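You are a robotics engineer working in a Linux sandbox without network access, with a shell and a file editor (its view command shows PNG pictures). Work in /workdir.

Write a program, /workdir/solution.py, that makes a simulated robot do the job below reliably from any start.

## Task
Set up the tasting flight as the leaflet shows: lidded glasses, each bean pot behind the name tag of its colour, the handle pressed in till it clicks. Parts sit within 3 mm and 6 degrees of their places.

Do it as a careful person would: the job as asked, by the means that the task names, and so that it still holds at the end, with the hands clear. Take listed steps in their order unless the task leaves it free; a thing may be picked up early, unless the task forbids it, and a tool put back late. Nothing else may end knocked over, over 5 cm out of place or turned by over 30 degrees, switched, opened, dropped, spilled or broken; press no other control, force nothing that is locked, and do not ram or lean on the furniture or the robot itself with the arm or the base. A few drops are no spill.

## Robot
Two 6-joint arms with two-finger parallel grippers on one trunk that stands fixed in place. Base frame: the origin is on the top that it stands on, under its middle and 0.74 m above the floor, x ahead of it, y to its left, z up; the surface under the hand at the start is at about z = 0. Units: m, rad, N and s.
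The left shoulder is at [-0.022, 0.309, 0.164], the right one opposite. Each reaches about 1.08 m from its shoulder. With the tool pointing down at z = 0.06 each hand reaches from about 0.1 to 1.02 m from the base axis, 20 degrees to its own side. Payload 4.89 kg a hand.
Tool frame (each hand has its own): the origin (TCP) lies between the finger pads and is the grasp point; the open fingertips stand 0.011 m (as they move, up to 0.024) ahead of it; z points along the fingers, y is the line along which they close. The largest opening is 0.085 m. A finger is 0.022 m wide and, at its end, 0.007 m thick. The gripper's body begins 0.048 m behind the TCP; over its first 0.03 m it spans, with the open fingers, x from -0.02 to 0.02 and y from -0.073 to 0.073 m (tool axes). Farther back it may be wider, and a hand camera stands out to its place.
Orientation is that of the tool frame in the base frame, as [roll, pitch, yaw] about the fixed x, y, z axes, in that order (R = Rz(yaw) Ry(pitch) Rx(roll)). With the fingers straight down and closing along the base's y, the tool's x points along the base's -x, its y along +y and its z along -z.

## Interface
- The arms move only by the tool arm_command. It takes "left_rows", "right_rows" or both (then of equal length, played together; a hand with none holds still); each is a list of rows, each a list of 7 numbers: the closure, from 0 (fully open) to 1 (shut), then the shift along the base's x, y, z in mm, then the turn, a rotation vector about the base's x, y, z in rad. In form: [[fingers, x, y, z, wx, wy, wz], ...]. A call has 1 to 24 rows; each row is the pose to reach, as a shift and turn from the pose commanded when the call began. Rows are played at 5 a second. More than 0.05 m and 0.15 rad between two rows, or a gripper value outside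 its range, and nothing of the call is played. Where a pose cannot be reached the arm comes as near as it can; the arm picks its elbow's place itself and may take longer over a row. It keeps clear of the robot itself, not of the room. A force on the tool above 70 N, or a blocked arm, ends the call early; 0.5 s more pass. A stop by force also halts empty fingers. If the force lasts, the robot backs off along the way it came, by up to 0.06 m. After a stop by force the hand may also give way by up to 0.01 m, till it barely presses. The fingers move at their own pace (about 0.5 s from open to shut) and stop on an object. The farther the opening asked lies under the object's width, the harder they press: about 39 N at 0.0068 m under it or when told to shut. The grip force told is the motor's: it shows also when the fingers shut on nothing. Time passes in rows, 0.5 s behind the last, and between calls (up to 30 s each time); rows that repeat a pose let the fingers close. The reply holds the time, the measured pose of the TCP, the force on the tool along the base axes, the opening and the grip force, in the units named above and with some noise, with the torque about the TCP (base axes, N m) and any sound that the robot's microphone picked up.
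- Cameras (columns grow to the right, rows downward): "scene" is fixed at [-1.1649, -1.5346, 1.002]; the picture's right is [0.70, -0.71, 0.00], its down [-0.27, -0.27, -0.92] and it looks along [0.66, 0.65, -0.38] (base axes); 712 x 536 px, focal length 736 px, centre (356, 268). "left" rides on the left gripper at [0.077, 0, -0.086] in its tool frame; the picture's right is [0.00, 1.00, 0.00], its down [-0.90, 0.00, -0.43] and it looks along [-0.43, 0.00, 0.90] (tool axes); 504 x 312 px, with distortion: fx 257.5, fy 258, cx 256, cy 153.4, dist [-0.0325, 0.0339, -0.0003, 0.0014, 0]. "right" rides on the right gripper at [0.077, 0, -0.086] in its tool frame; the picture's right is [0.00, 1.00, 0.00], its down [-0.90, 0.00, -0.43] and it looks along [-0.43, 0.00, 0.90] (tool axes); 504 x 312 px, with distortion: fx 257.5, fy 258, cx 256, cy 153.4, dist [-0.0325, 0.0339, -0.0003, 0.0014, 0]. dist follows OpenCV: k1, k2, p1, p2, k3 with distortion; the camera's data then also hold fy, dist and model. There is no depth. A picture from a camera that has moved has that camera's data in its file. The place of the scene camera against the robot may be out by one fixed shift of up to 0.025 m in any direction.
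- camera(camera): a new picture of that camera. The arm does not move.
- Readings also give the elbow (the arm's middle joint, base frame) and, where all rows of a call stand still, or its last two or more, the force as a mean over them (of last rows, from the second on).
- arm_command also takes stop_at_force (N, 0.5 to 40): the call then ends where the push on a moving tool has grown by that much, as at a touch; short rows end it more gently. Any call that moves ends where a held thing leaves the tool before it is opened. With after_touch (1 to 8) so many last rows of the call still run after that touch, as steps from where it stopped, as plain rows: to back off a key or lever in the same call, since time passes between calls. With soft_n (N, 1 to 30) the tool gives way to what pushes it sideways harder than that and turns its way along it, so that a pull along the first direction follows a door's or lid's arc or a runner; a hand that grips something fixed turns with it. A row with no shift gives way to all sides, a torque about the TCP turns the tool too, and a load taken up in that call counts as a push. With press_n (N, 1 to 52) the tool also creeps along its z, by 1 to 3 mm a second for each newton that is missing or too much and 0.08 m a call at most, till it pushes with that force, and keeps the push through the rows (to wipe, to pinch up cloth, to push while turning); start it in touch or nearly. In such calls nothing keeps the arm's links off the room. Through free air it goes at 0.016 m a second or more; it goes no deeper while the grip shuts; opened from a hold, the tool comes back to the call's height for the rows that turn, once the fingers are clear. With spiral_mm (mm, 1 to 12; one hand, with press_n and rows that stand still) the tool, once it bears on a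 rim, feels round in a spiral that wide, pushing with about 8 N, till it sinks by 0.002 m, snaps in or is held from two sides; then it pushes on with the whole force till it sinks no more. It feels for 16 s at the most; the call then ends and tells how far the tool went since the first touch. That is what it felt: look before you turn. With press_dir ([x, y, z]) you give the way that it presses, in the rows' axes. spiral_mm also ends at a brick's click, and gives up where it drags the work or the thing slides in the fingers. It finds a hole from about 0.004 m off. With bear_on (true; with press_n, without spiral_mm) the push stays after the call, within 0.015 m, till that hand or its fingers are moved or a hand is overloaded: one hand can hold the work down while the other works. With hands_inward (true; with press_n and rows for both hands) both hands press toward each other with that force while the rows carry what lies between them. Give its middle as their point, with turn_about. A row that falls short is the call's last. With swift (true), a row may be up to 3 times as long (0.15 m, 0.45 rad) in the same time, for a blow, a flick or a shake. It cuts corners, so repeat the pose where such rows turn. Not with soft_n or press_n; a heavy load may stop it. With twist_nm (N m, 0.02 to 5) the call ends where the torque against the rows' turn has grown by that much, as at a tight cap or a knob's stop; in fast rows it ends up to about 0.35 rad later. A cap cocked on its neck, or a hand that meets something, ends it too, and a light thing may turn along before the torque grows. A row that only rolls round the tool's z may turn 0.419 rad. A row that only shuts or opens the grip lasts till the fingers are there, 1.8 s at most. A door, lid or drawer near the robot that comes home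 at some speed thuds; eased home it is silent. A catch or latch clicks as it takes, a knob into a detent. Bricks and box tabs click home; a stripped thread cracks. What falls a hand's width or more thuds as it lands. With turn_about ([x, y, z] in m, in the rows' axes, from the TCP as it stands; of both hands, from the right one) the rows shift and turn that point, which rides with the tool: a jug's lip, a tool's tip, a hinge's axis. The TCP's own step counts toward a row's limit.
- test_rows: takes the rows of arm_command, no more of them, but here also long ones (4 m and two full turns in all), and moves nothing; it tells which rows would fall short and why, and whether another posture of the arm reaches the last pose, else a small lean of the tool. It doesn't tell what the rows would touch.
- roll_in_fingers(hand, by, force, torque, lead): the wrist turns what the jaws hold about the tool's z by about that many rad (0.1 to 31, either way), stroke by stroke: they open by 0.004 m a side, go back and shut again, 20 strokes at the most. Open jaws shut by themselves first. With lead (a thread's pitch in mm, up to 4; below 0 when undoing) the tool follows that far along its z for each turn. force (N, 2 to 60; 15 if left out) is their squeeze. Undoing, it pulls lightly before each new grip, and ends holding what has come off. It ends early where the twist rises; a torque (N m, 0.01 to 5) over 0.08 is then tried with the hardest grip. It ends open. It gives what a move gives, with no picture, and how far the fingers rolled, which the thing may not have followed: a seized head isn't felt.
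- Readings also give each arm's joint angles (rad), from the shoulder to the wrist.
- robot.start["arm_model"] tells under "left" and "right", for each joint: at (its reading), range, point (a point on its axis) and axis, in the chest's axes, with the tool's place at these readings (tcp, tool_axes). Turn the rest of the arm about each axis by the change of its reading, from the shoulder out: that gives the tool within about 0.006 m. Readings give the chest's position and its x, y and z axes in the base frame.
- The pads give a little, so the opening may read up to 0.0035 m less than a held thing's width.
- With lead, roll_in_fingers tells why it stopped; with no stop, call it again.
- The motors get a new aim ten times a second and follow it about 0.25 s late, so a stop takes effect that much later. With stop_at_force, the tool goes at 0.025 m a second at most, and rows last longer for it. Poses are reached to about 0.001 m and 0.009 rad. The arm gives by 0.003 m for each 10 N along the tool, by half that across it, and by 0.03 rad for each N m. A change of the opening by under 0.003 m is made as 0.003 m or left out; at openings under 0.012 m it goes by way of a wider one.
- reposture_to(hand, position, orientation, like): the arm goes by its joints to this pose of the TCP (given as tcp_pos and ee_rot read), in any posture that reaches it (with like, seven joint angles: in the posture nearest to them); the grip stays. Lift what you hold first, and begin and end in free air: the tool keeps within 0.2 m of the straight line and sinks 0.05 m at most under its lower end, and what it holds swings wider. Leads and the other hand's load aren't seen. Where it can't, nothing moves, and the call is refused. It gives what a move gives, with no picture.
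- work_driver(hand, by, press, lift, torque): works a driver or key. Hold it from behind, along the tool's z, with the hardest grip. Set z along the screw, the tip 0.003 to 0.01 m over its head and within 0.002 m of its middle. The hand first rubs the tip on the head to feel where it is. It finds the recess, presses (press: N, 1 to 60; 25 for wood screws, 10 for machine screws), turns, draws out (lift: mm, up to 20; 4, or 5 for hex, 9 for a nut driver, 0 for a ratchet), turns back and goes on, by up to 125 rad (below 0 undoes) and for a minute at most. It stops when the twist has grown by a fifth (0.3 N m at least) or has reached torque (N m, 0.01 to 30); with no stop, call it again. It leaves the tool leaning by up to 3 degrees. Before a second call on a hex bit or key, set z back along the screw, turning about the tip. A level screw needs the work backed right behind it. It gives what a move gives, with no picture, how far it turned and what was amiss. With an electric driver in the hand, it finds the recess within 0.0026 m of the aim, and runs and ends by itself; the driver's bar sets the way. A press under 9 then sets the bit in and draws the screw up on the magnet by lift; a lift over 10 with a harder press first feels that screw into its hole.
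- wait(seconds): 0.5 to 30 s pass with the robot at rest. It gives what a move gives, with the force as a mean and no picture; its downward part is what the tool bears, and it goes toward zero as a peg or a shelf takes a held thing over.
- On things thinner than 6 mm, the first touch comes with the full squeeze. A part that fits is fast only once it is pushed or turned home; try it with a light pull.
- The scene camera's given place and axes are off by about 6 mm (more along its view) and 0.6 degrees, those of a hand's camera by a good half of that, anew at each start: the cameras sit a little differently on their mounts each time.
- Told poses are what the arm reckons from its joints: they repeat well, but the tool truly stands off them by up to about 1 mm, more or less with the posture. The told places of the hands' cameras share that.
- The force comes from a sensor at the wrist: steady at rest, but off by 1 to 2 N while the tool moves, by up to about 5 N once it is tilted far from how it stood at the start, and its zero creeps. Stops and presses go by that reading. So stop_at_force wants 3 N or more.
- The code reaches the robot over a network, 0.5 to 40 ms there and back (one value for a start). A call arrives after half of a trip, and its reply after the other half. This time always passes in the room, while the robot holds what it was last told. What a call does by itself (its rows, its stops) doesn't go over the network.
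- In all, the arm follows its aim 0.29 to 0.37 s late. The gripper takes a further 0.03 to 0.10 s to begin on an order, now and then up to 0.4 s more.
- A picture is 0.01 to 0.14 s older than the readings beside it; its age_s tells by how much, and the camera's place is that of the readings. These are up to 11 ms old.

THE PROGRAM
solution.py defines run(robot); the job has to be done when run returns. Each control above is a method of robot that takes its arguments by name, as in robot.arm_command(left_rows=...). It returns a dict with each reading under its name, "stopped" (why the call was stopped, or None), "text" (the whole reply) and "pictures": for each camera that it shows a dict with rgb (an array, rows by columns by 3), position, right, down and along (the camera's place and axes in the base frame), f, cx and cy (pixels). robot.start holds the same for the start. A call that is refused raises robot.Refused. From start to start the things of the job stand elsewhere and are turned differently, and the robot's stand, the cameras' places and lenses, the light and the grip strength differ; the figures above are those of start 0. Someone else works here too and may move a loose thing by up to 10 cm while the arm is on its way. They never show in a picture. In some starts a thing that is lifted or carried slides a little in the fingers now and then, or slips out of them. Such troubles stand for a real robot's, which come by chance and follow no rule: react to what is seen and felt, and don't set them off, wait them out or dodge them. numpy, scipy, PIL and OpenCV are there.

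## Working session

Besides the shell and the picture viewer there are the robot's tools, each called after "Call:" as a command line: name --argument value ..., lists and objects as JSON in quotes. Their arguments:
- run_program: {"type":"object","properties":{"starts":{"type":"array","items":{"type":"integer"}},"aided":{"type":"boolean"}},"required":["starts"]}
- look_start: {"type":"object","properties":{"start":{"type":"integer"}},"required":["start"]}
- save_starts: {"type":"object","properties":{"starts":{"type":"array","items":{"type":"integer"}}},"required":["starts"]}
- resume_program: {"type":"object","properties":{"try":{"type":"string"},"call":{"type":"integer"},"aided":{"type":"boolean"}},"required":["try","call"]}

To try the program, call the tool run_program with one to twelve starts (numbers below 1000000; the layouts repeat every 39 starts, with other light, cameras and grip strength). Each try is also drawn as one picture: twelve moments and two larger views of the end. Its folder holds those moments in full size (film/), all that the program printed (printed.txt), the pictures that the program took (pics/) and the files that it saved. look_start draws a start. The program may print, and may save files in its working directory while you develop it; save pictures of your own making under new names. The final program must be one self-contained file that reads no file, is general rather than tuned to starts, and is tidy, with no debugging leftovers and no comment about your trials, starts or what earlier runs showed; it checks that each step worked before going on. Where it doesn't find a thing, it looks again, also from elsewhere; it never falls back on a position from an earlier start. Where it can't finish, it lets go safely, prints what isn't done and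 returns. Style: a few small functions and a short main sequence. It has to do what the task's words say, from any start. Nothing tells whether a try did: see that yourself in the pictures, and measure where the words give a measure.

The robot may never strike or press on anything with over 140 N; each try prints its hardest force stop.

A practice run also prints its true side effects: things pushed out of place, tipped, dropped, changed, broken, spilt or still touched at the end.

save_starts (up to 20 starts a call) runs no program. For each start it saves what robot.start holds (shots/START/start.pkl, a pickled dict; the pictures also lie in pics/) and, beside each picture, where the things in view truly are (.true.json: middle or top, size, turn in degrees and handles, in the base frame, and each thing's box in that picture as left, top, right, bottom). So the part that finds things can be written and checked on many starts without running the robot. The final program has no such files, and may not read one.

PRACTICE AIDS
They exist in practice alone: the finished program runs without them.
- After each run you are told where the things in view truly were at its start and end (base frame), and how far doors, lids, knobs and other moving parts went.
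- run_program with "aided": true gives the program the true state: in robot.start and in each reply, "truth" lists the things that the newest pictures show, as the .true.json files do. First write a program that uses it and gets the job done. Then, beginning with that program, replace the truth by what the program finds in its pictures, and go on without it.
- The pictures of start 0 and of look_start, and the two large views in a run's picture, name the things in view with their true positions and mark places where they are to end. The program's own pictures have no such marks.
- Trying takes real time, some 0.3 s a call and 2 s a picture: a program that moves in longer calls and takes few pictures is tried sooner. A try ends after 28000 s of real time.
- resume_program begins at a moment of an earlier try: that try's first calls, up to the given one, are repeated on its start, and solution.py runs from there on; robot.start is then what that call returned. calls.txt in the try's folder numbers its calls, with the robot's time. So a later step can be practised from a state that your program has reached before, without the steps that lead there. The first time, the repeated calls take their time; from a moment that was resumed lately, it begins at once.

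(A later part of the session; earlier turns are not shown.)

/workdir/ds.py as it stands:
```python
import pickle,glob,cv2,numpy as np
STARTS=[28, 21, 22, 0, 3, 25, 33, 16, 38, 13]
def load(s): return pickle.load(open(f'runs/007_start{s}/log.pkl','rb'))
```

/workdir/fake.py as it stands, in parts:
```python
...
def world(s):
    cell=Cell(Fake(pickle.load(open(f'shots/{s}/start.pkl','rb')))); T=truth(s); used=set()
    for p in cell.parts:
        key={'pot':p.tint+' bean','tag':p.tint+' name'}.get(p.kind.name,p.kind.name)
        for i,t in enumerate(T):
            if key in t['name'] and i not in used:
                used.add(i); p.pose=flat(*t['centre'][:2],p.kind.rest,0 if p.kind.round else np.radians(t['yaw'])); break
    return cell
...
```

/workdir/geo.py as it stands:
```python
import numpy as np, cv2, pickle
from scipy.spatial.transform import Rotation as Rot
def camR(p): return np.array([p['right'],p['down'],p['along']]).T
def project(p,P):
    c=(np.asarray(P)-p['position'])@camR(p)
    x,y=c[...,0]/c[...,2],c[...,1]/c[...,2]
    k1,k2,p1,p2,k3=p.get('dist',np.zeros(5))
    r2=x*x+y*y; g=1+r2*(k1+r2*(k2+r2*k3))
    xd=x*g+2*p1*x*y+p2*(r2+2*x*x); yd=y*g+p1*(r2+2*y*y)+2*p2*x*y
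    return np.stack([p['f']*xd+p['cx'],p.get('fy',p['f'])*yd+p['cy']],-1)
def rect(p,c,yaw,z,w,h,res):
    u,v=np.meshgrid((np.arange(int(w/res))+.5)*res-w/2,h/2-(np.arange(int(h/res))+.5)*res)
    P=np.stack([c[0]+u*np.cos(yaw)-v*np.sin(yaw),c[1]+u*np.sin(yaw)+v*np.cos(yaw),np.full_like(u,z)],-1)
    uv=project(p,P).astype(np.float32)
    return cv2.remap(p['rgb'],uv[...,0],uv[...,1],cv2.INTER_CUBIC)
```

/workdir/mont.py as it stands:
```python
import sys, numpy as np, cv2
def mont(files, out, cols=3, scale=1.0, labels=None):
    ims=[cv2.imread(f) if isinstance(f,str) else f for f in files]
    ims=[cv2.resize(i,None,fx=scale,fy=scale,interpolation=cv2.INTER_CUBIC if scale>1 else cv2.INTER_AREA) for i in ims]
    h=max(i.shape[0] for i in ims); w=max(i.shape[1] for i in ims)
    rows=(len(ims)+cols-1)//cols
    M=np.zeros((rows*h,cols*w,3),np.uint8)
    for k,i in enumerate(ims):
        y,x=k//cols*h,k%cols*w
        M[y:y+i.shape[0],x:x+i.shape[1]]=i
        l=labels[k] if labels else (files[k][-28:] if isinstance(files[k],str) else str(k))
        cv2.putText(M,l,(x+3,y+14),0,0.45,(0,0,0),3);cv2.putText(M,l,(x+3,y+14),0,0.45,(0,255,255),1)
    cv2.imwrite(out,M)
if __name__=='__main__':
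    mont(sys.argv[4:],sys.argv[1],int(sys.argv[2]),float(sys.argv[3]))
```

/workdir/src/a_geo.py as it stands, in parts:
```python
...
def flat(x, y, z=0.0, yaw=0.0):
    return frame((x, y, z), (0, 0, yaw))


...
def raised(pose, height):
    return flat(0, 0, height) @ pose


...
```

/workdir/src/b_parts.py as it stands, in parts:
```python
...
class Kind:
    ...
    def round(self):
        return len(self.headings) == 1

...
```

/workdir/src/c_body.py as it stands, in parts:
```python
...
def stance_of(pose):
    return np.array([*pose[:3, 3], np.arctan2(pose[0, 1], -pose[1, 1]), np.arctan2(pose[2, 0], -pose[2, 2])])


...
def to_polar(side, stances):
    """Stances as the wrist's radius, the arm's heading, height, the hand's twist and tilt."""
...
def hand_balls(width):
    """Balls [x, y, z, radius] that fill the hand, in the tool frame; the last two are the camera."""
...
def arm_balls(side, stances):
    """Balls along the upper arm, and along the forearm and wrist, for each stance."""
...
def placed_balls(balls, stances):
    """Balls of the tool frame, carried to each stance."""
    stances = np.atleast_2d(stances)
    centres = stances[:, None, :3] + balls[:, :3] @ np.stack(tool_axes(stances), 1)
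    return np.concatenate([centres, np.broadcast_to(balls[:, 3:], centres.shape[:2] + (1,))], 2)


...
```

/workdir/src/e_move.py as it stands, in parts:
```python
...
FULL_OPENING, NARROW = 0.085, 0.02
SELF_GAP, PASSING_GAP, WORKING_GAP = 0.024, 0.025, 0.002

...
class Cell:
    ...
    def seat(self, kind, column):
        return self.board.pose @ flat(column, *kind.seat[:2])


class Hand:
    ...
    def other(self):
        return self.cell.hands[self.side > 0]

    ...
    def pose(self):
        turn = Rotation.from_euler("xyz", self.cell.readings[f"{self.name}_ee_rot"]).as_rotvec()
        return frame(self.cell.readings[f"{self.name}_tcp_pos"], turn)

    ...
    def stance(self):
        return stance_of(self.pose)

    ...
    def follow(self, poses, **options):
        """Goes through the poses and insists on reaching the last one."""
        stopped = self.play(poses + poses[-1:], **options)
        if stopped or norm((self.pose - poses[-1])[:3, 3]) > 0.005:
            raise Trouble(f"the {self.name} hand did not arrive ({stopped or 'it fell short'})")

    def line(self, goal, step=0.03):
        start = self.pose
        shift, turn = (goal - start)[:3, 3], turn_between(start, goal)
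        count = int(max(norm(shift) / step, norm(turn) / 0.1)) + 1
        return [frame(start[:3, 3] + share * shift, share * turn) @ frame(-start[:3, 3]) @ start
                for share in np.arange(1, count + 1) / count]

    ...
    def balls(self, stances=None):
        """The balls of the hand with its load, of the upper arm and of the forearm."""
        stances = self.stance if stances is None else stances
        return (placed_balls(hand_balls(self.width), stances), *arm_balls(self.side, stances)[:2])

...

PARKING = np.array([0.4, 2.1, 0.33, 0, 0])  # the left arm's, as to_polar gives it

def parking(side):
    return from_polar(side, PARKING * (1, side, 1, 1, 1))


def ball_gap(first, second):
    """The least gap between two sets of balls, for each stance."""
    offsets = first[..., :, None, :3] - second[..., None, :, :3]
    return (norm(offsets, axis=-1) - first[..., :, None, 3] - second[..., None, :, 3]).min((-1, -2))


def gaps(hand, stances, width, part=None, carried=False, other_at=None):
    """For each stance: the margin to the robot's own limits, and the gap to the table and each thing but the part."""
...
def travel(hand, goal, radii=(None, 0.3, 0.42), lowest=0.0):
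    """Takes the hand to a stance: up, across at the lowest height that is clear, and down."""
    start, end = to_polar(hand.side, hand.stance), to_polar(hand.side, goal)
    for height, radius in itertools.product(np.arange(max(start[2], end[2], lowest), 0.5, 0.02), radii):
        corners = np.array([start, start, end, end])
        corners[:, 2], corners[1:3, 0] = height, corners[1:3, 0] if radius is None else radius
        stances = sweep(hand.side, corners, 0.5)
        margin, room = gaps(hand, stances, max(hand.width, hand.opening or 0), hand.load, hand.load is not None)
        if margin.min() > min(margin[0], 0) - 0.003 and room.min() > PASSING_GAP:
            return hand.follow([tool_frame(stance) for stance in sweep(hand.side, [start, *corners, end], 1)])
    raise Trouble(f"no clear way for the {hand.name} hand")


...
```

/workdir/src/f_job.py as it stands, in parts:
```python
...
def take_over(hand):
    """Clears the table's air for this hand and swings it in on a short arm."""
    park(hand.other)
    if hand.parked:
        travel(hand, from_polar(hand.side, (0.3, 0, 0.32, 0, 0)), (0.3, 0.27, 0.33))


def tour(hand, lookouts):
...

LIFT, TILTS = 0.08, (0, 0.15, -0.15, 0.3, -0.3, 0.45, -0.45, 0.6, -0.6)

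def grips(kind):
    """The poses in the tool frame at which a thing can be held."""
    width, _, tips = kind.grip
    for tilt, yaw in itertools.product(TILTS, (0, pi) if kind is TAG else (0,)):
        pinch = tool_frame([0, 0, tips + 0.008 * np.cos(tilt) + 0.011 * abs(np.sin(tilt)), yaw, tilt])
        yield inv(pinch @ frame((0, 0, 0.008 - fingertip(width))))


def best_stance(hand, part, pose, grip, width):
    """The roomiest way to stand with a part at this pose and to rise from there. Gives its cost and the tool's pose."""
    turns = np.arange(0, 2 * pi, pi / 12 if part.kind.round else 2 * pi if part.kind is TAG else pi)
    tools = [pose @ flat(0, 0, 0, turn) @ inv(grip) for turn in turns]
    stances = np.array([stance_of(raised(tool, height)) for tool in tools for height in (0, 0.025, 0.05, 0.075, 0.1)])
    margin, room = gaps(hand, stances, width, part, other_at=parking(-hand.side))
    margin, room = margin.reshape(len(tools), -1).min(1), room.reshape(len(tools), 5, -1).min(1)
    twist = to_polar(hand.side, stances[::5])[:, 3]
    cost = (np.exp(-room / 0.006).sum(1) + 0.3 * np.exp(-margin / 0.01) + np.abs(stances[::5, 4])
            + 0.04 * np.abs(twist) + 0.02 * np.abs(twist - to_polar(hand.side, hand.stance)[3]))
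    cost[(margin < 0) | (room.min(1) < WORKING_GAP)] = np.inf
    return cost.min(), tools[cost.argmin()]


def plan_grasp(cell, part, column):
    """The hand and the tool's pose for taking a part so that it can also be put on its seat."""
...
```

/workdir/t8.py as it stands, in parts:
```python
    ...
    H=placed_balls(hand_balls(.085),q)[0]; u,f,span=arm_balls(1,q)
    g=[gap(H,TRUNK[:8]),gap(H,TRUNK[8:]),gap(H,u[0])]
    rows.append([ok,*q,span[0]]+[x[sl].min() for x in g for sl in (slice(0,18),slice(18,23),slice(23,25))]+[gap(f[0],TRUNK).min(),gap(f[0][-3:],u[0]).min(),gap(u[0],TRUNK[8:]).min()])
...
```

View /workdir/v/a.png

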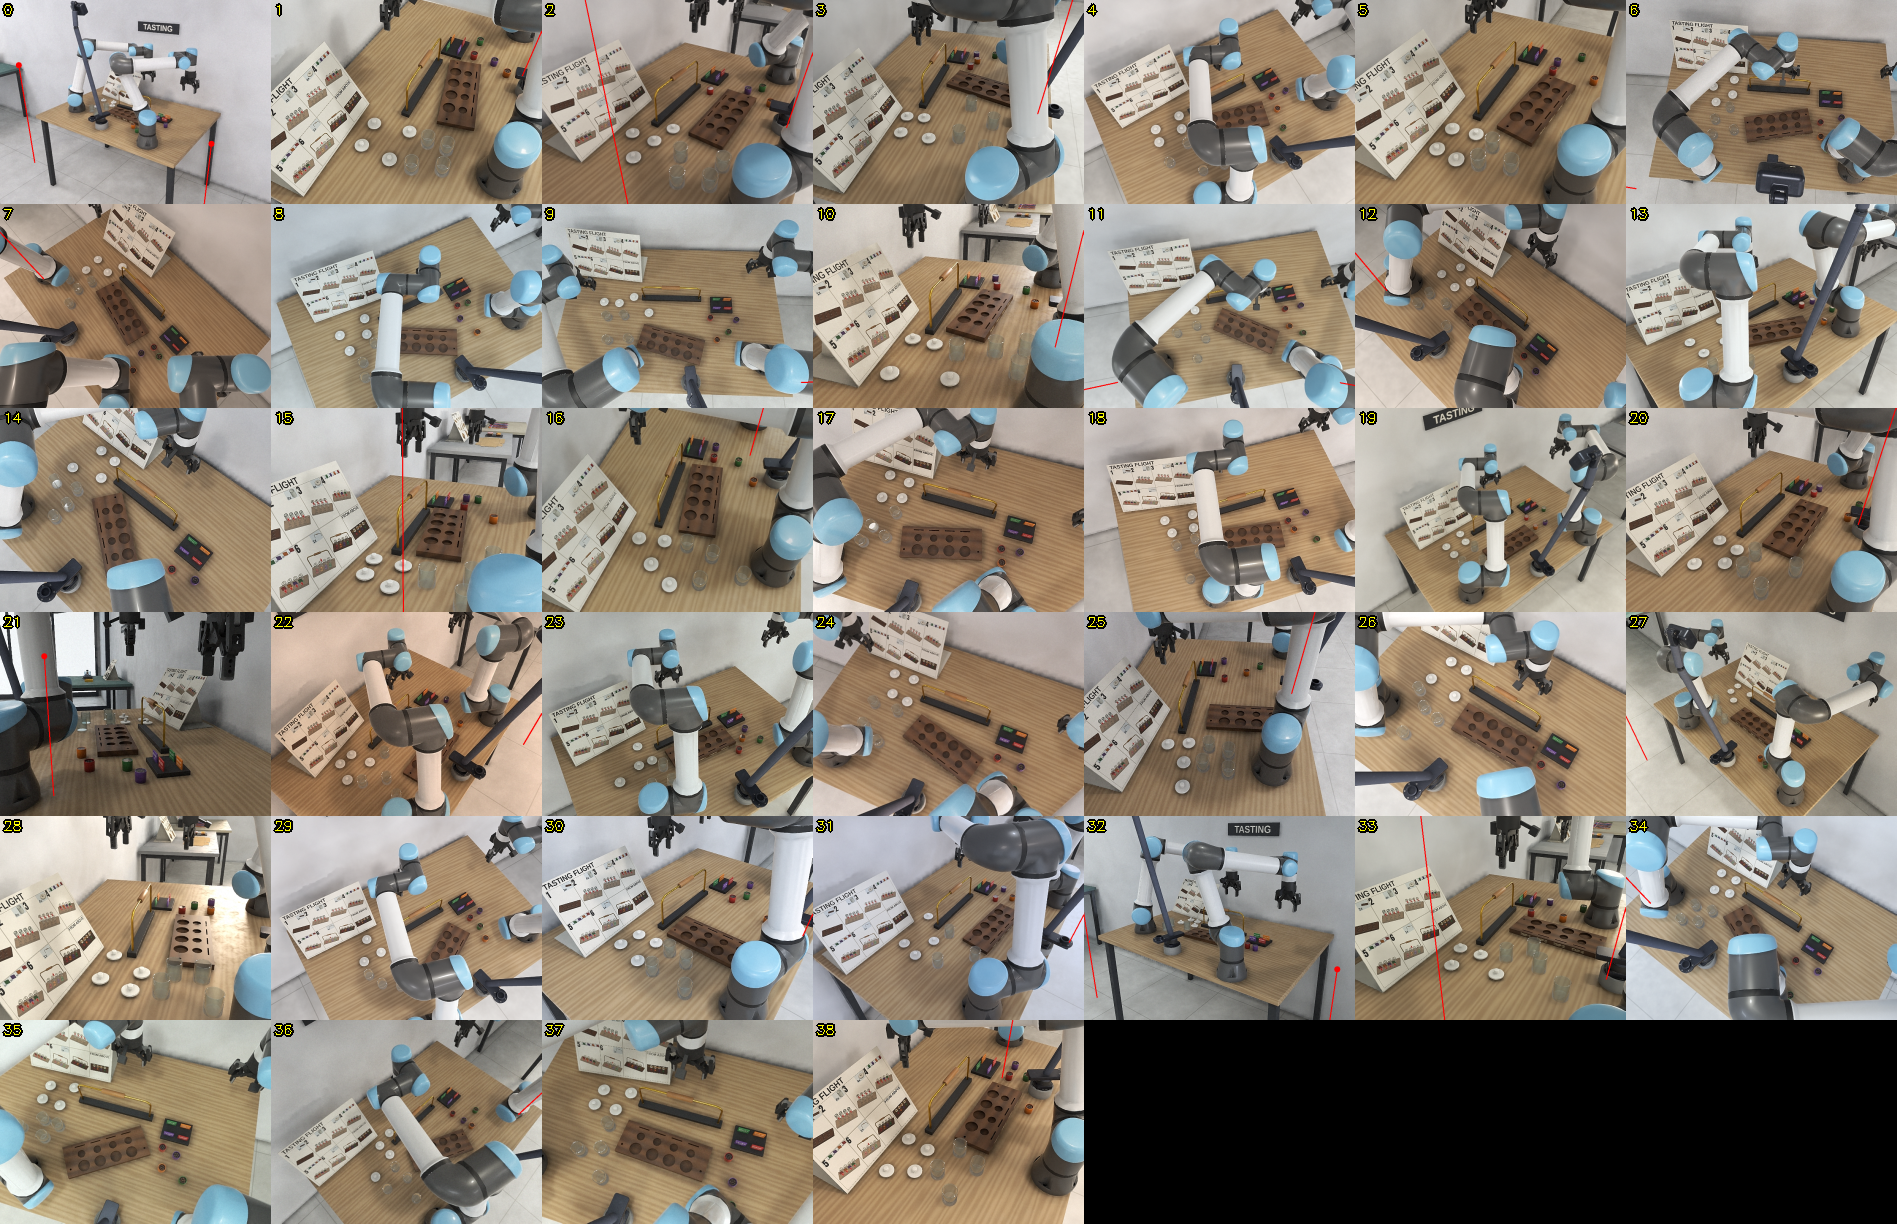

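View /workdir/v/b.png

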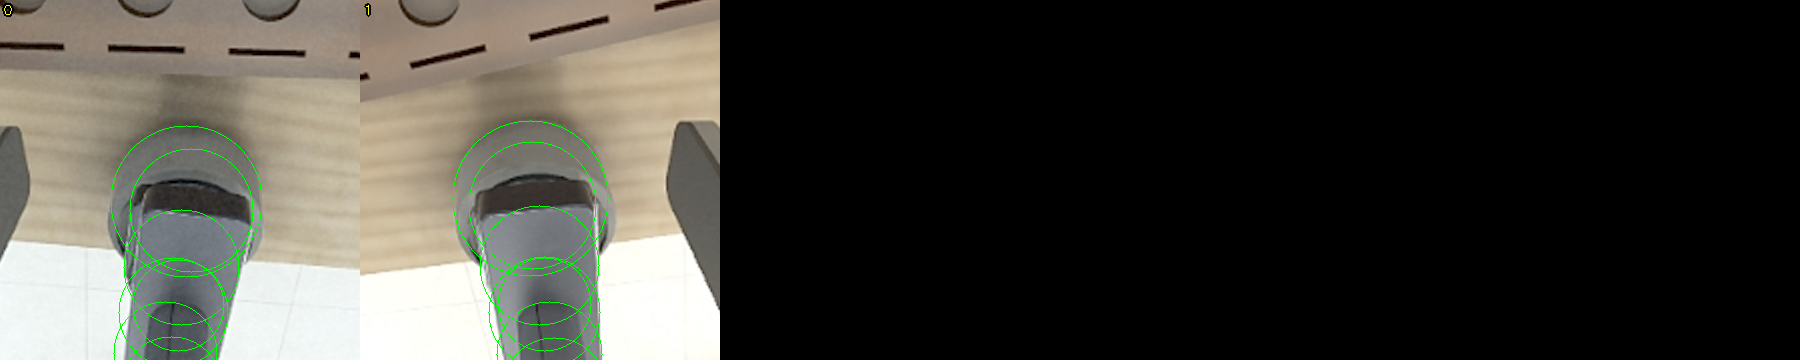

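```bash
cd /workdir; cat > t10.py <<'E'
from dv import *
from geo import project
ims=[]
for s in (7,12,14,26,34,22,23,13):
    p=pickle.load(open(f'shots/{s}/start.pkl','rb'))['pictures']['scene']
    c=np.array([0,0,.08]); d=(c-p['position'])@p['along']; k=450/(0.3*p['f']/d)
    im=cv2.resize(p['rgb'][...,::-1],None,fx=k,fy=k,interpolation=cv2.INTER_CUBIC); im=(255*(im/255)**.6).astype(np.uint8)
    P=lambda q:tuple(((project(p,np.array(q))+.5)*k).astype(int))
    for x in (-.1,-.05,0,.05):
        for z in (0,.05,.1,.15): cv2.circle(im,P([x,0,z]),2,(0,255,0) if x else (0,0,255),-1)
    for t in np.linspace(0,1,30): cv2.circle(im,P([-.2*t,0,.1+.7*t]),2,(255,0,0),-1)
    u=P(c); im=cv2.copyMakeBorder(im,225,225,225,225,0); ims.append(im[u[1]:u[1]+450,u[0]:u[0]+450])
mont(ims,'v/b.png',4,1)
E
python3 t10.py
```

```text
(no output)
```

View /workdir/v/b.png

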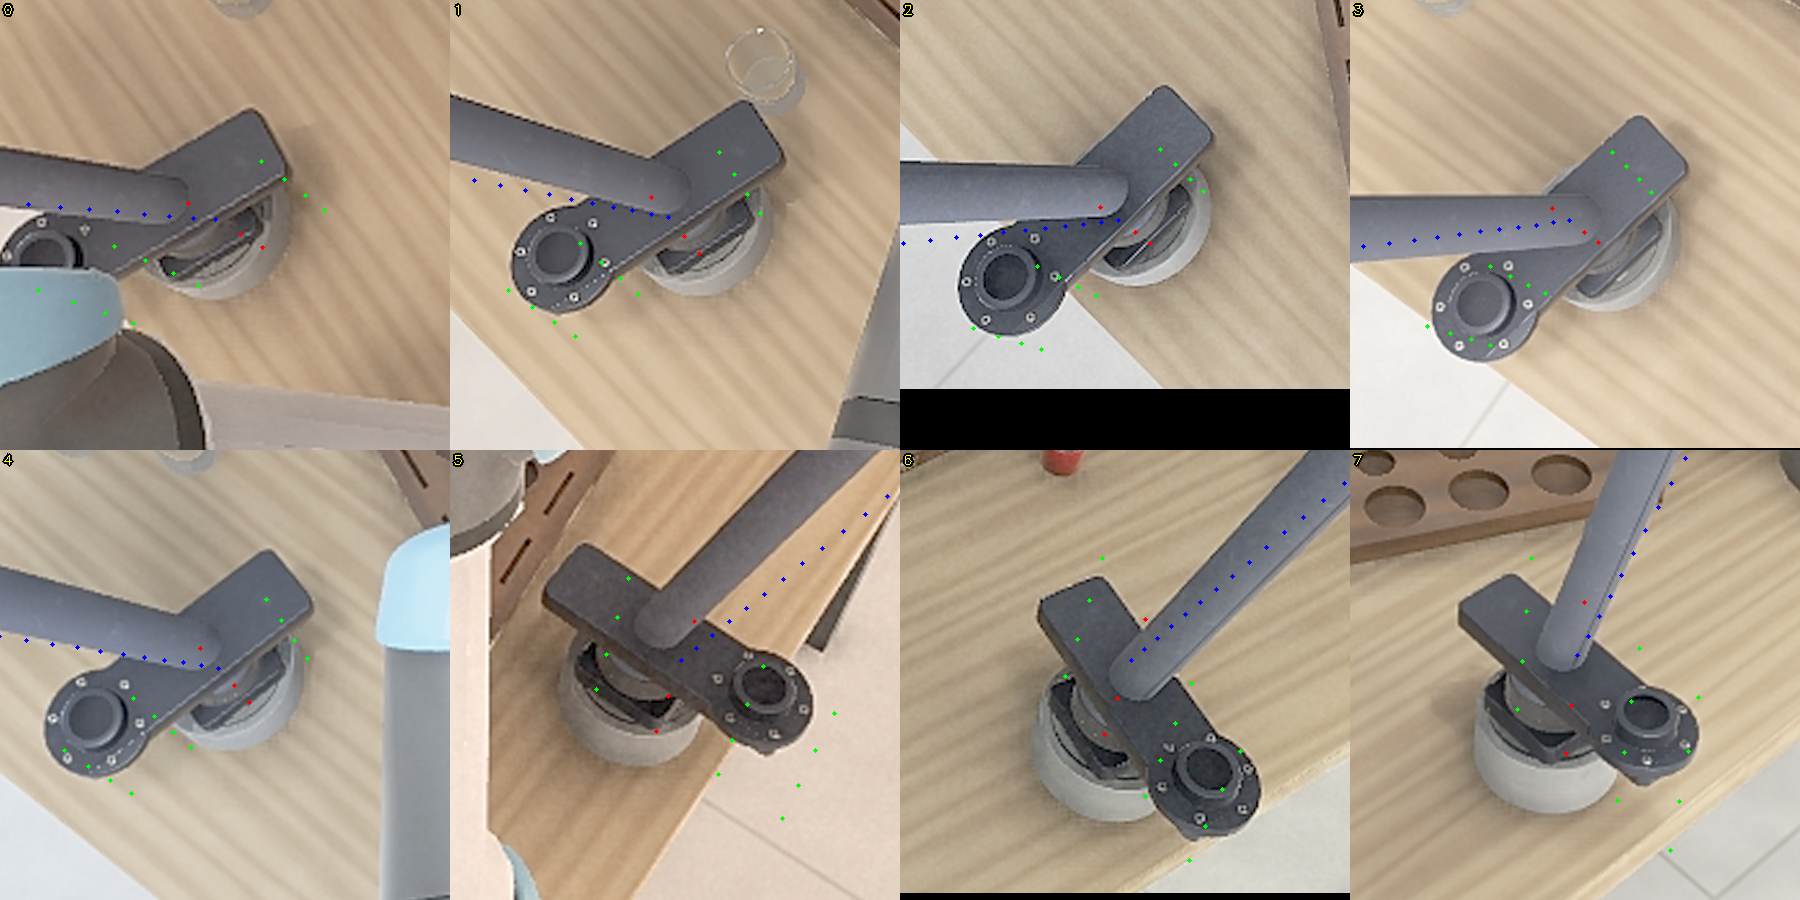

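```bash
cd /workdir; python3 - <<'E'
p='src/c_body.py'; s=open(p).read()
s=s[:s.index('TRUNK =')]+'''BASES = np.array([(0.06, 0.42 * side, z, 0.075) for side in (1, -1) for z in (0.02, 0.07, 0.12, 0.17)])
MAST = np.array([(0, 0, 0.02, 0.052), (0, 0, 0.07, 0.036)]
                + [(x, y, 0.117, 0.014) for x in np.arange(-0.1, 0.07, 0.02) for y in (-0.012, 0.012)]
                + [(-0.2 * t, 0, 0.125 + 0.7 * t, 0.021) for t in np.linspace(0, 1, 24)])
TRUNK = np.vstack([BASES, MAST])
'''
open(p,'w').write(s)
p='src/e_move.py'; s=open(p).read()
s=s.replace("PARKING = np.array([0.4,","PARKING = np.array([0.58,").replace("TRUNK[8:]","MAST")
open(p,'w').write(s)
E
python3 t8.py | sed -n '1,16p;/ok near mast/,/ok near base/p' | cut -c1-135;  python3 fake.py | sed 's/([0-9]*,4)//g'
```

```text
193 314
span, base f/b/c, mast f/b/c, upper f/b/c, fore-trunk, wrist-upper, upper-mast
[ 0.1532  0.0236  0.0548  0.0161 -0.0232 -0.0302 -0.0267  0.0165  0.0253  0.0128 -0.0034  0.0314  0.0176]
[[ 0.207  0.313  0.06   0.542 -0.3    0.175  0.044  0.075  0.137  0.286  0.303  0.379  0.041  0.023  0.105  0.039  0.052  0.129]
 [ 0.069  0.043  0.06  -2.566  0.5    0.235  0.216  0.223  0.283  0.029  0.023  0.027  0.157  0.186  0.216  0.1    0.104  0.228]
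 [ 0.201  0.555  0.04   2.155 -0.3    0.155  0.048  0.083  0.135  0.484  0.522  0.585  0.038  0.028  0.107  0.02   0.033  0.302]
 [ 0.267  0.371  0.06   1.063  0.     0.153  0.063  0.093  0.143  0.382  0.357  0.44   0.06   0.056  0.13   0.018  0.031  0.099]
 [ 0.23   0.297  0.06   1.028  0.     0.151  0.057  0.091  0.122  0.302  0.276  0.358  0.039  0.052  0.117  0.016  0.03   0.18 ]
 [ 0.114  0.101  0.06  -2.78  -0.3    0.252  0.176  0.211  0.26   0.028  0.032  0.016  0.183  0.21   0.232  0.107  0.118  0.278]
 [ 0.294  0.404  0.04   2.729  0.     0.15   0.127  0.115  0.063  0.365  0.398  0.417  0.072  0.084  0.074  0.016  0.029  0.129]
 [ 0.108  0.193  0.06   0.119  0.5    0.149  0.079  0.114  0.139  0.087  0.113  0.166  0.113  0.116  0.175  0.016  0.028  0.287]
 [ 0.265  0.382  0.06  -0.012  0.     0.151  0.111  0.089  0.17   0.339  0.367  0.424  0.054  0.05   0.125  0.015  0.029  0.081]
 [ 0.141  0.23   0.06  -2.353  0.     0.15   0.059  0.087  0.141  0.18   0.177  0.129  0.025  0.047  0.056  0.014  0.028  0.195]
 [ 0.215  0.373  0.04   1.782  0.5    0.147  0.035  0.07   0.054  0.301  0.276  0.361  0.061  0.079  0.112  0.013  0.026  0.181]
 [ 0.164  0.509  0.04  -0.118 -0.5    0.147  0.022  0.054  0.127  0.415  0.456  0.496  0.041  0.062  0.109  0.013  0.026  0.163]
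 [ 0.235  0.482  0.14  -2.67   0.     0.22   0.094  0.079  0.027  0.435  0.457  0.424  0.013  0.04   0.023  0.012  0.092  0.027]
ok near mast
[[ 0.105  0.032  0.04  -2.453 -0.3    0.335  0.257  0.288  0.287  0.019 -0.03  -0.014]
 [ 0.081 -0.106  0.06   1.747 -0.5    0.307  0.218  0.242  0.311  0.038 -0.002 -0.027]
 [ 0.11  -0.007  0.04  -1.974  0.     0.33   0.308  0.296  0.24  -0.023 -0.004  0.033]
 [ 0.1   -0.006  0.06   1.387  0.     0.336  0.319  0.296  0.252 -0.023  0.     0.051]
 [ 0.108  0.001  0.04  -1.493 -0.3    0.402  0.302  0.248  0.221 -0.016 -0.003  0.06 ]
 [ 0.115 -0.038  0.06   0.925  0.5    0.463  0.236  0.187  0.29  -0.016  0.017  0.059]
 [ 0.108 -0.031  0.04   0.919  0.5    0.449  0.243  0.187  0.296 -0.014  0.002  0.038]
 [ 0.163 -0.017  0.04  -2.947 -0.3    0.347  0.261  0.279  0.285  0.043  0.018 -0.01 ]
 [ 0.115 -0.017  0.04   1.913  0.     0.34   0.288  0.287  0.263 -0.009  0.001  0.023]
 [ 0.051 -0.065  0.14   1.104 -0.5    0.308  0.248  0.282  0.284 -0.006  0.036  0.051]
 [ 0.072  0.05   0.14   2.479  0.5    0.416  0.248  0.286  0.269 -0.004  0.063  0.067]
 [ 0.09  -0.038  0.14  -2.357 -0.5    0.483  0.228  0.228  0.205 -0.004  0.044  0.08 ]
 [ 0.149  0.025  0.06   2.969 -0.3    0.283  0.249  0.272  0.279  0.028  0.015 -0.003]
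 [ 0.096 -0.004  0.14   1.303  0.5    0.487  0.285  0.235  0.315 -0.001  0.054  0.092]]
fail near mast
[[ 0.074 -0.13   0.04   2.826 -0.3    0.424  0.145  0.18   0.233  0.025  0.048  0.048]
 [ 0.069  0.043  0.06  -2.566  0.5    0.235  0.216  0.223  0.283  0.029  0.023  0.027]
 [ 0.114  0.101  0.06  -2.78  -0.3    0.252  0.176  0.211  0.26   0.028  0.032  0.016]
 [ 0.045  0.087  0.14   1.687  0.5    0.413  0.24   0.265  0.225  0.01   0.021  0.079]
 [ 0.073 -0.1    0.04   0.312  0.5    0.46   0.161  0.184  0.228  0.007  0.044  0.063]
 [ 0.081  0.062  0.06  -2.153  0.     0.27   0.232  0.239  0.311  0.037  0.01   0.001]
 [ 0.076  0.039  0.14  -2.812  0.     0.337  0.232  0.268  0.318  0.011  0.045 -0.009]
 [ 0.047  0.082  0.04   2.867  0.3    0.271  0.191  0.227  0.232 -0.015  0.008  0.052]
 [ 0.088 -0.026  0.06   0.957  0.3    0.415  0.255  0.236  0.311 -0.023 -0.004  0.045]
 [ 0.096 -0.019  0.04  -1.705  0.     0.34   0.309  0.283  0.224 -0.024 -0.016  0.044]
 [ 0.059  0.055  0.06   2.815  0.3    0.311  0.221  0.255  0.254 -0.026 -0.001  0.033]
 [ 0.077 -0.034  0.04  -2.036  0.     0.354  0.271  0.267  0.216 -0.027 -0.023  0.047]
 [ 0.063  0.073  0.06   2.814  0.3    0.295  0.204  0.238  0.236 -0.028  0.013  0.051]
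 [ 0.063  0.05   0.04  -1.49  -0.3    0.352  0.281  0.28   0.266 -0.02  -0.038 -0.004]]
ok near base
0 l r r r r r r l l l-0.15 l-0.15 l l l l - - 5.1 232
1 l+0.30 l+0.30 l l l l l l l l-0.15 l-0.15 l l l l - - 4.7 210
2 r l+0.60 l l+0.15 l l l l l l+0.15 l+0.15 l l l l - - 4.5 250
3 l r r r r r r r r r r r+0.30 r-0.30(15,3) r-0.15(24,3) r - - 4.8 234
4 r r-0.15 r l l l l l l l-0.15 l-0.15 l l l l - - 4.1 241
5 r l+0.30 l l l l l l l l-0.15 l-0.15 l r r r - - 4.0 257
6 r r-0.15 r r r r r l l l l-0.15 - l l l l - 3.9 227
7 r r r r r r r r r l-0.15 l-0.15 l r r r - - 4.4 249
8 l l+0.15 l l l l l l l l+0.15 l+0.15 l l l l - - 3.5 216
9 r l+0.15 l l l l l l l l+0.15 l+0.15 l l l l - - 3.8 261
10 r r-0.15 r r r r r l l l-0.15 l-0.15 l l l l - - 3.8 227
11 l r r r r r r - r r+0.15 r r+0.30 r r r r - 3.5 226
12 l-0.30 r r r r r r r r - r-0.15 - r r r r r 4.7 253
13 l r - - r r r r r l-0.30 r+0.15 r+0.45 r r r r r 4.0 296
14 r r r r r r r l l - l-0.15 - l l l l l 3.5 254
15 l r r r r r r r r r-0.15 r-0.15 r r r r - - 3.7 219
16 l+0.15 !!no room to take the glass l l l l l l l l-0.30 l-0.15 l l l l - - 3.5 204
17 l r r r r r r r r r+0.15 r+0.15 - r r r r - 3.7 241
18 l+0.15 l+0.45 l l l l l l l l l-0.15 l r r r - - 3.7 227
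19 r r r-0.15 - r l l l l l+0.15 l+0.15 l l l l l - 3.5 256
20 r r-0.15 r r r r-0.15 r l l r-0.30 r+0.15 r+0.15 r r r - - 4.0 253
21 l r r r r l l l l l-0.15 l-0.15 l l l l - - 3.6 231
22 l r-0.15 r r r l l l l l l - l !!no room to take the orange tag !!no room to take the purple tag l - 3.6 217
23 r-0.30 r r - r r-0.15 l l l l-0.15 l-0.15 l l l l l - 3.9 228
24 r r r r r r r l l - l-0.15 l-0.15 l l l l - 3.6 229
25 l-0.30 l-0.30 !!no clear way for the right hand l l l l l l l+0.15 l+0.15 l l l l - - 4.8 235
26 l r r r r r r !!no clear way for the right hand r - r - r r r r r 4.5 234
27 r r r-0.15 - r l l l - l-0.15 - l l l l l l 2.9 247
28 l r r r r r r r r r-0.15 r-0.15 r r r r - - 4.0 222
29 r r l - l l l l l l-0.15 l-0.15 l l l l l - 3.6 232
30 !!no clear way for the right hand l+0.30 l l !!no clear way for the right hand l l l r r-0.45 r-0.15 r r r r - - 5.1 257
31 r r r - r l l l l l-0.15 l - l l l l l 3.2 246
32 r r-0.15 r r r+0.15 r r !!no clear way for the right hand r - r+0.15 - r r r r r 4.4 248
33 l l l l l l l l l l r+0.15 !!no room to take the green pot r r r - - 3.6 213
34 l r r r r r r r r - r l-0.30 l l l l - 4.1 232
35 l-0.30 l+0.30 !!no clear way for the right hand l+0.15 l l l l l l+0.15 l+0.15 l l l l - - 4.5 244
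36 l l-0.30 l l l l l l l l-0.15 l-0.15 l l l l - - 3.6 209
37 l r r r r r r r r - r+0.15 l-0.30 r r r r - 3.7 271
38 l l l l l l l l l l l r-0.15 r r r - - 3.8 219
```

```bash
cd /workdir; cat > t9.py <<'E'
from fake import *
def why(hand,st,w):
    tool=placed_balls(hand_balls(w),st); u,f,span=arm_balls(hand.side,st); o=np.vstack([g[0] for g in hand.other.balls(parking(-hand.side))]); p=to_polar(hand.side,st)
    return np.column_stack([ball_gap(tool,BASES),ball_gap(tool,MAST),ball_gap(tool,o),ball_gap(tool,u),ball_gap(np.hstack([u[:,3:],f]),MAST),ball_gap(np.hstack([u[:,3:],f]),o),span,p[:,0],p[:,3]])
TILTS=(0,.3,-.3,.45,-.45,.6,-.6,.75,-.75,.9,-.9)
print('base mast other upper arm-mast arm-other span r twist')
for s,k in [(16,1),(33,11)]:
    cell=world(s); part,col=cell.jobs[k]; print(s,part.pose[:2,3])
    for hand in cell.hands:
        for grip in grips(part.kind):
            st=np.array([stance_of(raised(part.pose@flat(0,0,0,t)@inv(grip),z)) for t in np.arange(48)*pi/24 for z in (0,.04,.08)])
            m,r=gaps(hand,st,part.kind.grip[1],part,other_at=parking(-hand.side)); m=m.reshape(48,3).min(1); i=m.argmax()
            c=best_stance(hand,part,cell.seat(part.kind,col),grip,part.kind.grip[0]+.012)[0]
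            if m[i]>-.03: print(hand.name,st[3*i,3:],m[i].round(3),r[3*i].min().round(3),why(hand,st[3*i:3*i+3],part.kind.grip[1]).min(0),round(c,2))
for s,k in [(25,2),(26,7),(30,0)]:
    cell=world(s); part,col=cell.jobs[k]
    for h in cell.hands: h.follow(h.line(raised(h.pose,max(0,.32-h.stance[2]))))
    Hand.look=lambda s:None
    for h in cell.hands[::-1]: tour(h,LOOKOUTS)
    hand,tool,grip=plan_grasp(cell,part,col); take_over(hand); g=stance_of(raised(tool,LIFT)); print(s,hand.name,g)
    st=np.array([[*g[:2],z,*g[3:]] for z in (g[2],.2,.25,.32)]); print(why(hand,st,.07))
E
python3 t9.py
```

```text
base mast other upper arm-mast arm-other span r twist
16 [0.17  0.478]
left [2.88 0.45] -0.017 0.028 [ 0.009  0.39   0.819  0.013  0.034  0.499  0.145  0.219 -1.052] 0.54
left [-0.131 -0.45 ] -0.011 0.016 [0.022 0.395 0.822 0.013 0.044 0.497 0.152 0.225 2.176] 0.57
left [3.011 0.6  ] -0.002 0.021 [ 0.022  0.396  0.821  0.03   0.102  0.543  0.178  0.256 -0.835] 0.69
left [ 0.  -0.6] 0.003 -0.002 [0.027 0.402 0.827 0.029 0.113 0.542 0.184 0.261 2.378] 0.73
33 [ 0.145 -0.495]
right [3.142 0.45 ] -0.027 0.018 [-0.001  0.414  0.848  0.008  0.052  0.465  0.135  0.211  1.052] 0.75
right [-0.262 -0.45 ] -0.016 0.018 [ 0.017  0.423  0.859  0.008  0.07   0.474  0.147  0.219 -2.253] 0.85
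right [3.011 0.6  ] -0.012 0.018 [0.012 0.421 0.854 0.027 0.115 0.518 0.167 0.248 0.83 ] 0.89
right [-0.524 -0.6  ] -0.001 0.018 [ 0.026  0.434  0.876  0.023  0.149  0.534  0.182  0.258 -2.507] 1.0
25 left [0.309 0.394 0.125 2.356 0.15 ]
[[ 0.115  0.373  0.757  0.102  0.147  0.612  0.253  0.28  -1.098]
 [ 0.142  0.389  0.763  0.115  0.138  0.61   0.318  0.28  -1.098]
 [ 0.152  0.405  0.77   0.136  0.137  0.61   0.363  0.28  -1.098]
 [ 0.181  0.437  0.785  0.17   0.138  0.61   0.428  0.28  -1.098]]
26 left [ 0.416  0.361  0.118 -2.88   0.   ]
[[0.194 0.403 0.751 0.17  0.217 0.641 0.306 0.361 0.046]
 [0.217 0.429 0.757 0.198 0.19  0.635 0.364 0.361 0.046]
 [0.241 0.45  0.763 0.22  0.184 0.633 0.404 0.361 0.046]
 [0.282 0.484 0.776 0.246 0.181 0.633 0.462 0.361 0.046]]
30 right [ 0.291  0.366  0.124 -0.785  0.   ]
[[0.119 0.342 0.065 0.381 0.093 0.144 0.736 0.819 1.236]
 [0.13  0.358 0.083 0.387 0.096 0.158 0.761 0.819 1.236]
 [0.144 0.376 0.091 0.376 0.095 0.166 0.781 0.819 1.236]
 [0.174 0.409 0.103 0.33  0.083 0.178 0.812 0.819 1.236]]
```

```bash
cd /workdir; python3 - <<'E'
p='src/e_move.py'; s=open(p).read()
s=s.replace("np.arange(max(start[2], end[2], lowest), 0.5, 0.02)","np.arange(max(min(start[2], end[2]), lowest), 0.5, 0.02)")
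s=s.replace("corners[:, 2], corners[1:3, 0] = height, corners[1:3, 0] if radius is None else radius","corners[:, 2], corners[1:3, 0] = np.maximum(corners[:, 2], height), radius or corners[1:3, 0]")
s=s.replace("= 0.024, 0.025, 0.002","= 0.02, 0.025, 0.002")
open(p,'w').write(s)
p='src/f_job.py'; s=open(p).read()
s=s.replace("0.45, -0.45, 0.6, -0.6)","0.45, -0.45, 0.6, -0.6, 0.75, -0.75)")
s=s.replace("twist = to_polar(hand.side, stances[::5])[:, 3]","radius, _, _, twist, _ = to_polar(hand.side, stances[::5]).T")
s=s.replace("+ 0.04 * np.abs(twist)","+ 2 * np.maximum(radius - 0.62, 0) + 0.04 * np.abs(twist)").replace("0.3 * np.exp(-margin / 0.01)","0.6 * np.exp(-margin / 0.01)")
open(p,'w').write(s)
E
python3 fake.py | sed 's/([0-9]*,4)//g' | grep '!\|0\.[4567]'; cat > build.sh <<'E'
#!/bin/bash
cd /workdir; cat src/[a-y]_*.py > solution.py; [ "$1" = final ] || cat src/z_dev.py >> solution.py; python3 -c "import solution"
E
chmod +x build.sh; ./build.sh
```

```text
13 l l+0.15 - - l l l l r l-0.30 r+0.15 r+0.45 r r r r r 4.9 278
16 l+0.15 l+0.75 l l l l l l l l-0.30 l-0.15 l l l l - - 4.6 208
18 l+0.15 l+0.60 l l l l l l l l l-0.15 l r r r - - 4.6 221
22 l r-0.15 r l l l l l l l r - r r+0.60(11,3) r-0.45(14,3) r - 4.8 242
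23 l-0.45 l r - l l l l+0.15 l l-0.15 l-0.15 l r r r r - 4.5 261
24 r r-0.15 r l l l l l l - r+0.15 r+0.45 r r r r - 4.6 240
25 l-0.30 l+0.45 l+0.15 l+0.15 l l l l l+0.15 l+0.15 r-0.15 r+0.15 r r r - - 4.9 198
30 l+0.30 l+0.30 l l l-0.15 l l l r r-0.45 r-0.15 r r r r - - 4.7 206
33 l l l l r r r l r r+0.30 r+0.15 r+0.75 r r r - - 5.3 248
34 r r r r r r r l r - r r-0.45 r r r r - 5.2 242
36 l l+0.45 l l l l l l l l-0.15 l-0.15 l r r r - - 4.4 212
37 l r r r r l l l r - r+0.30 r+0.60 r r r r - 4.8 249
```

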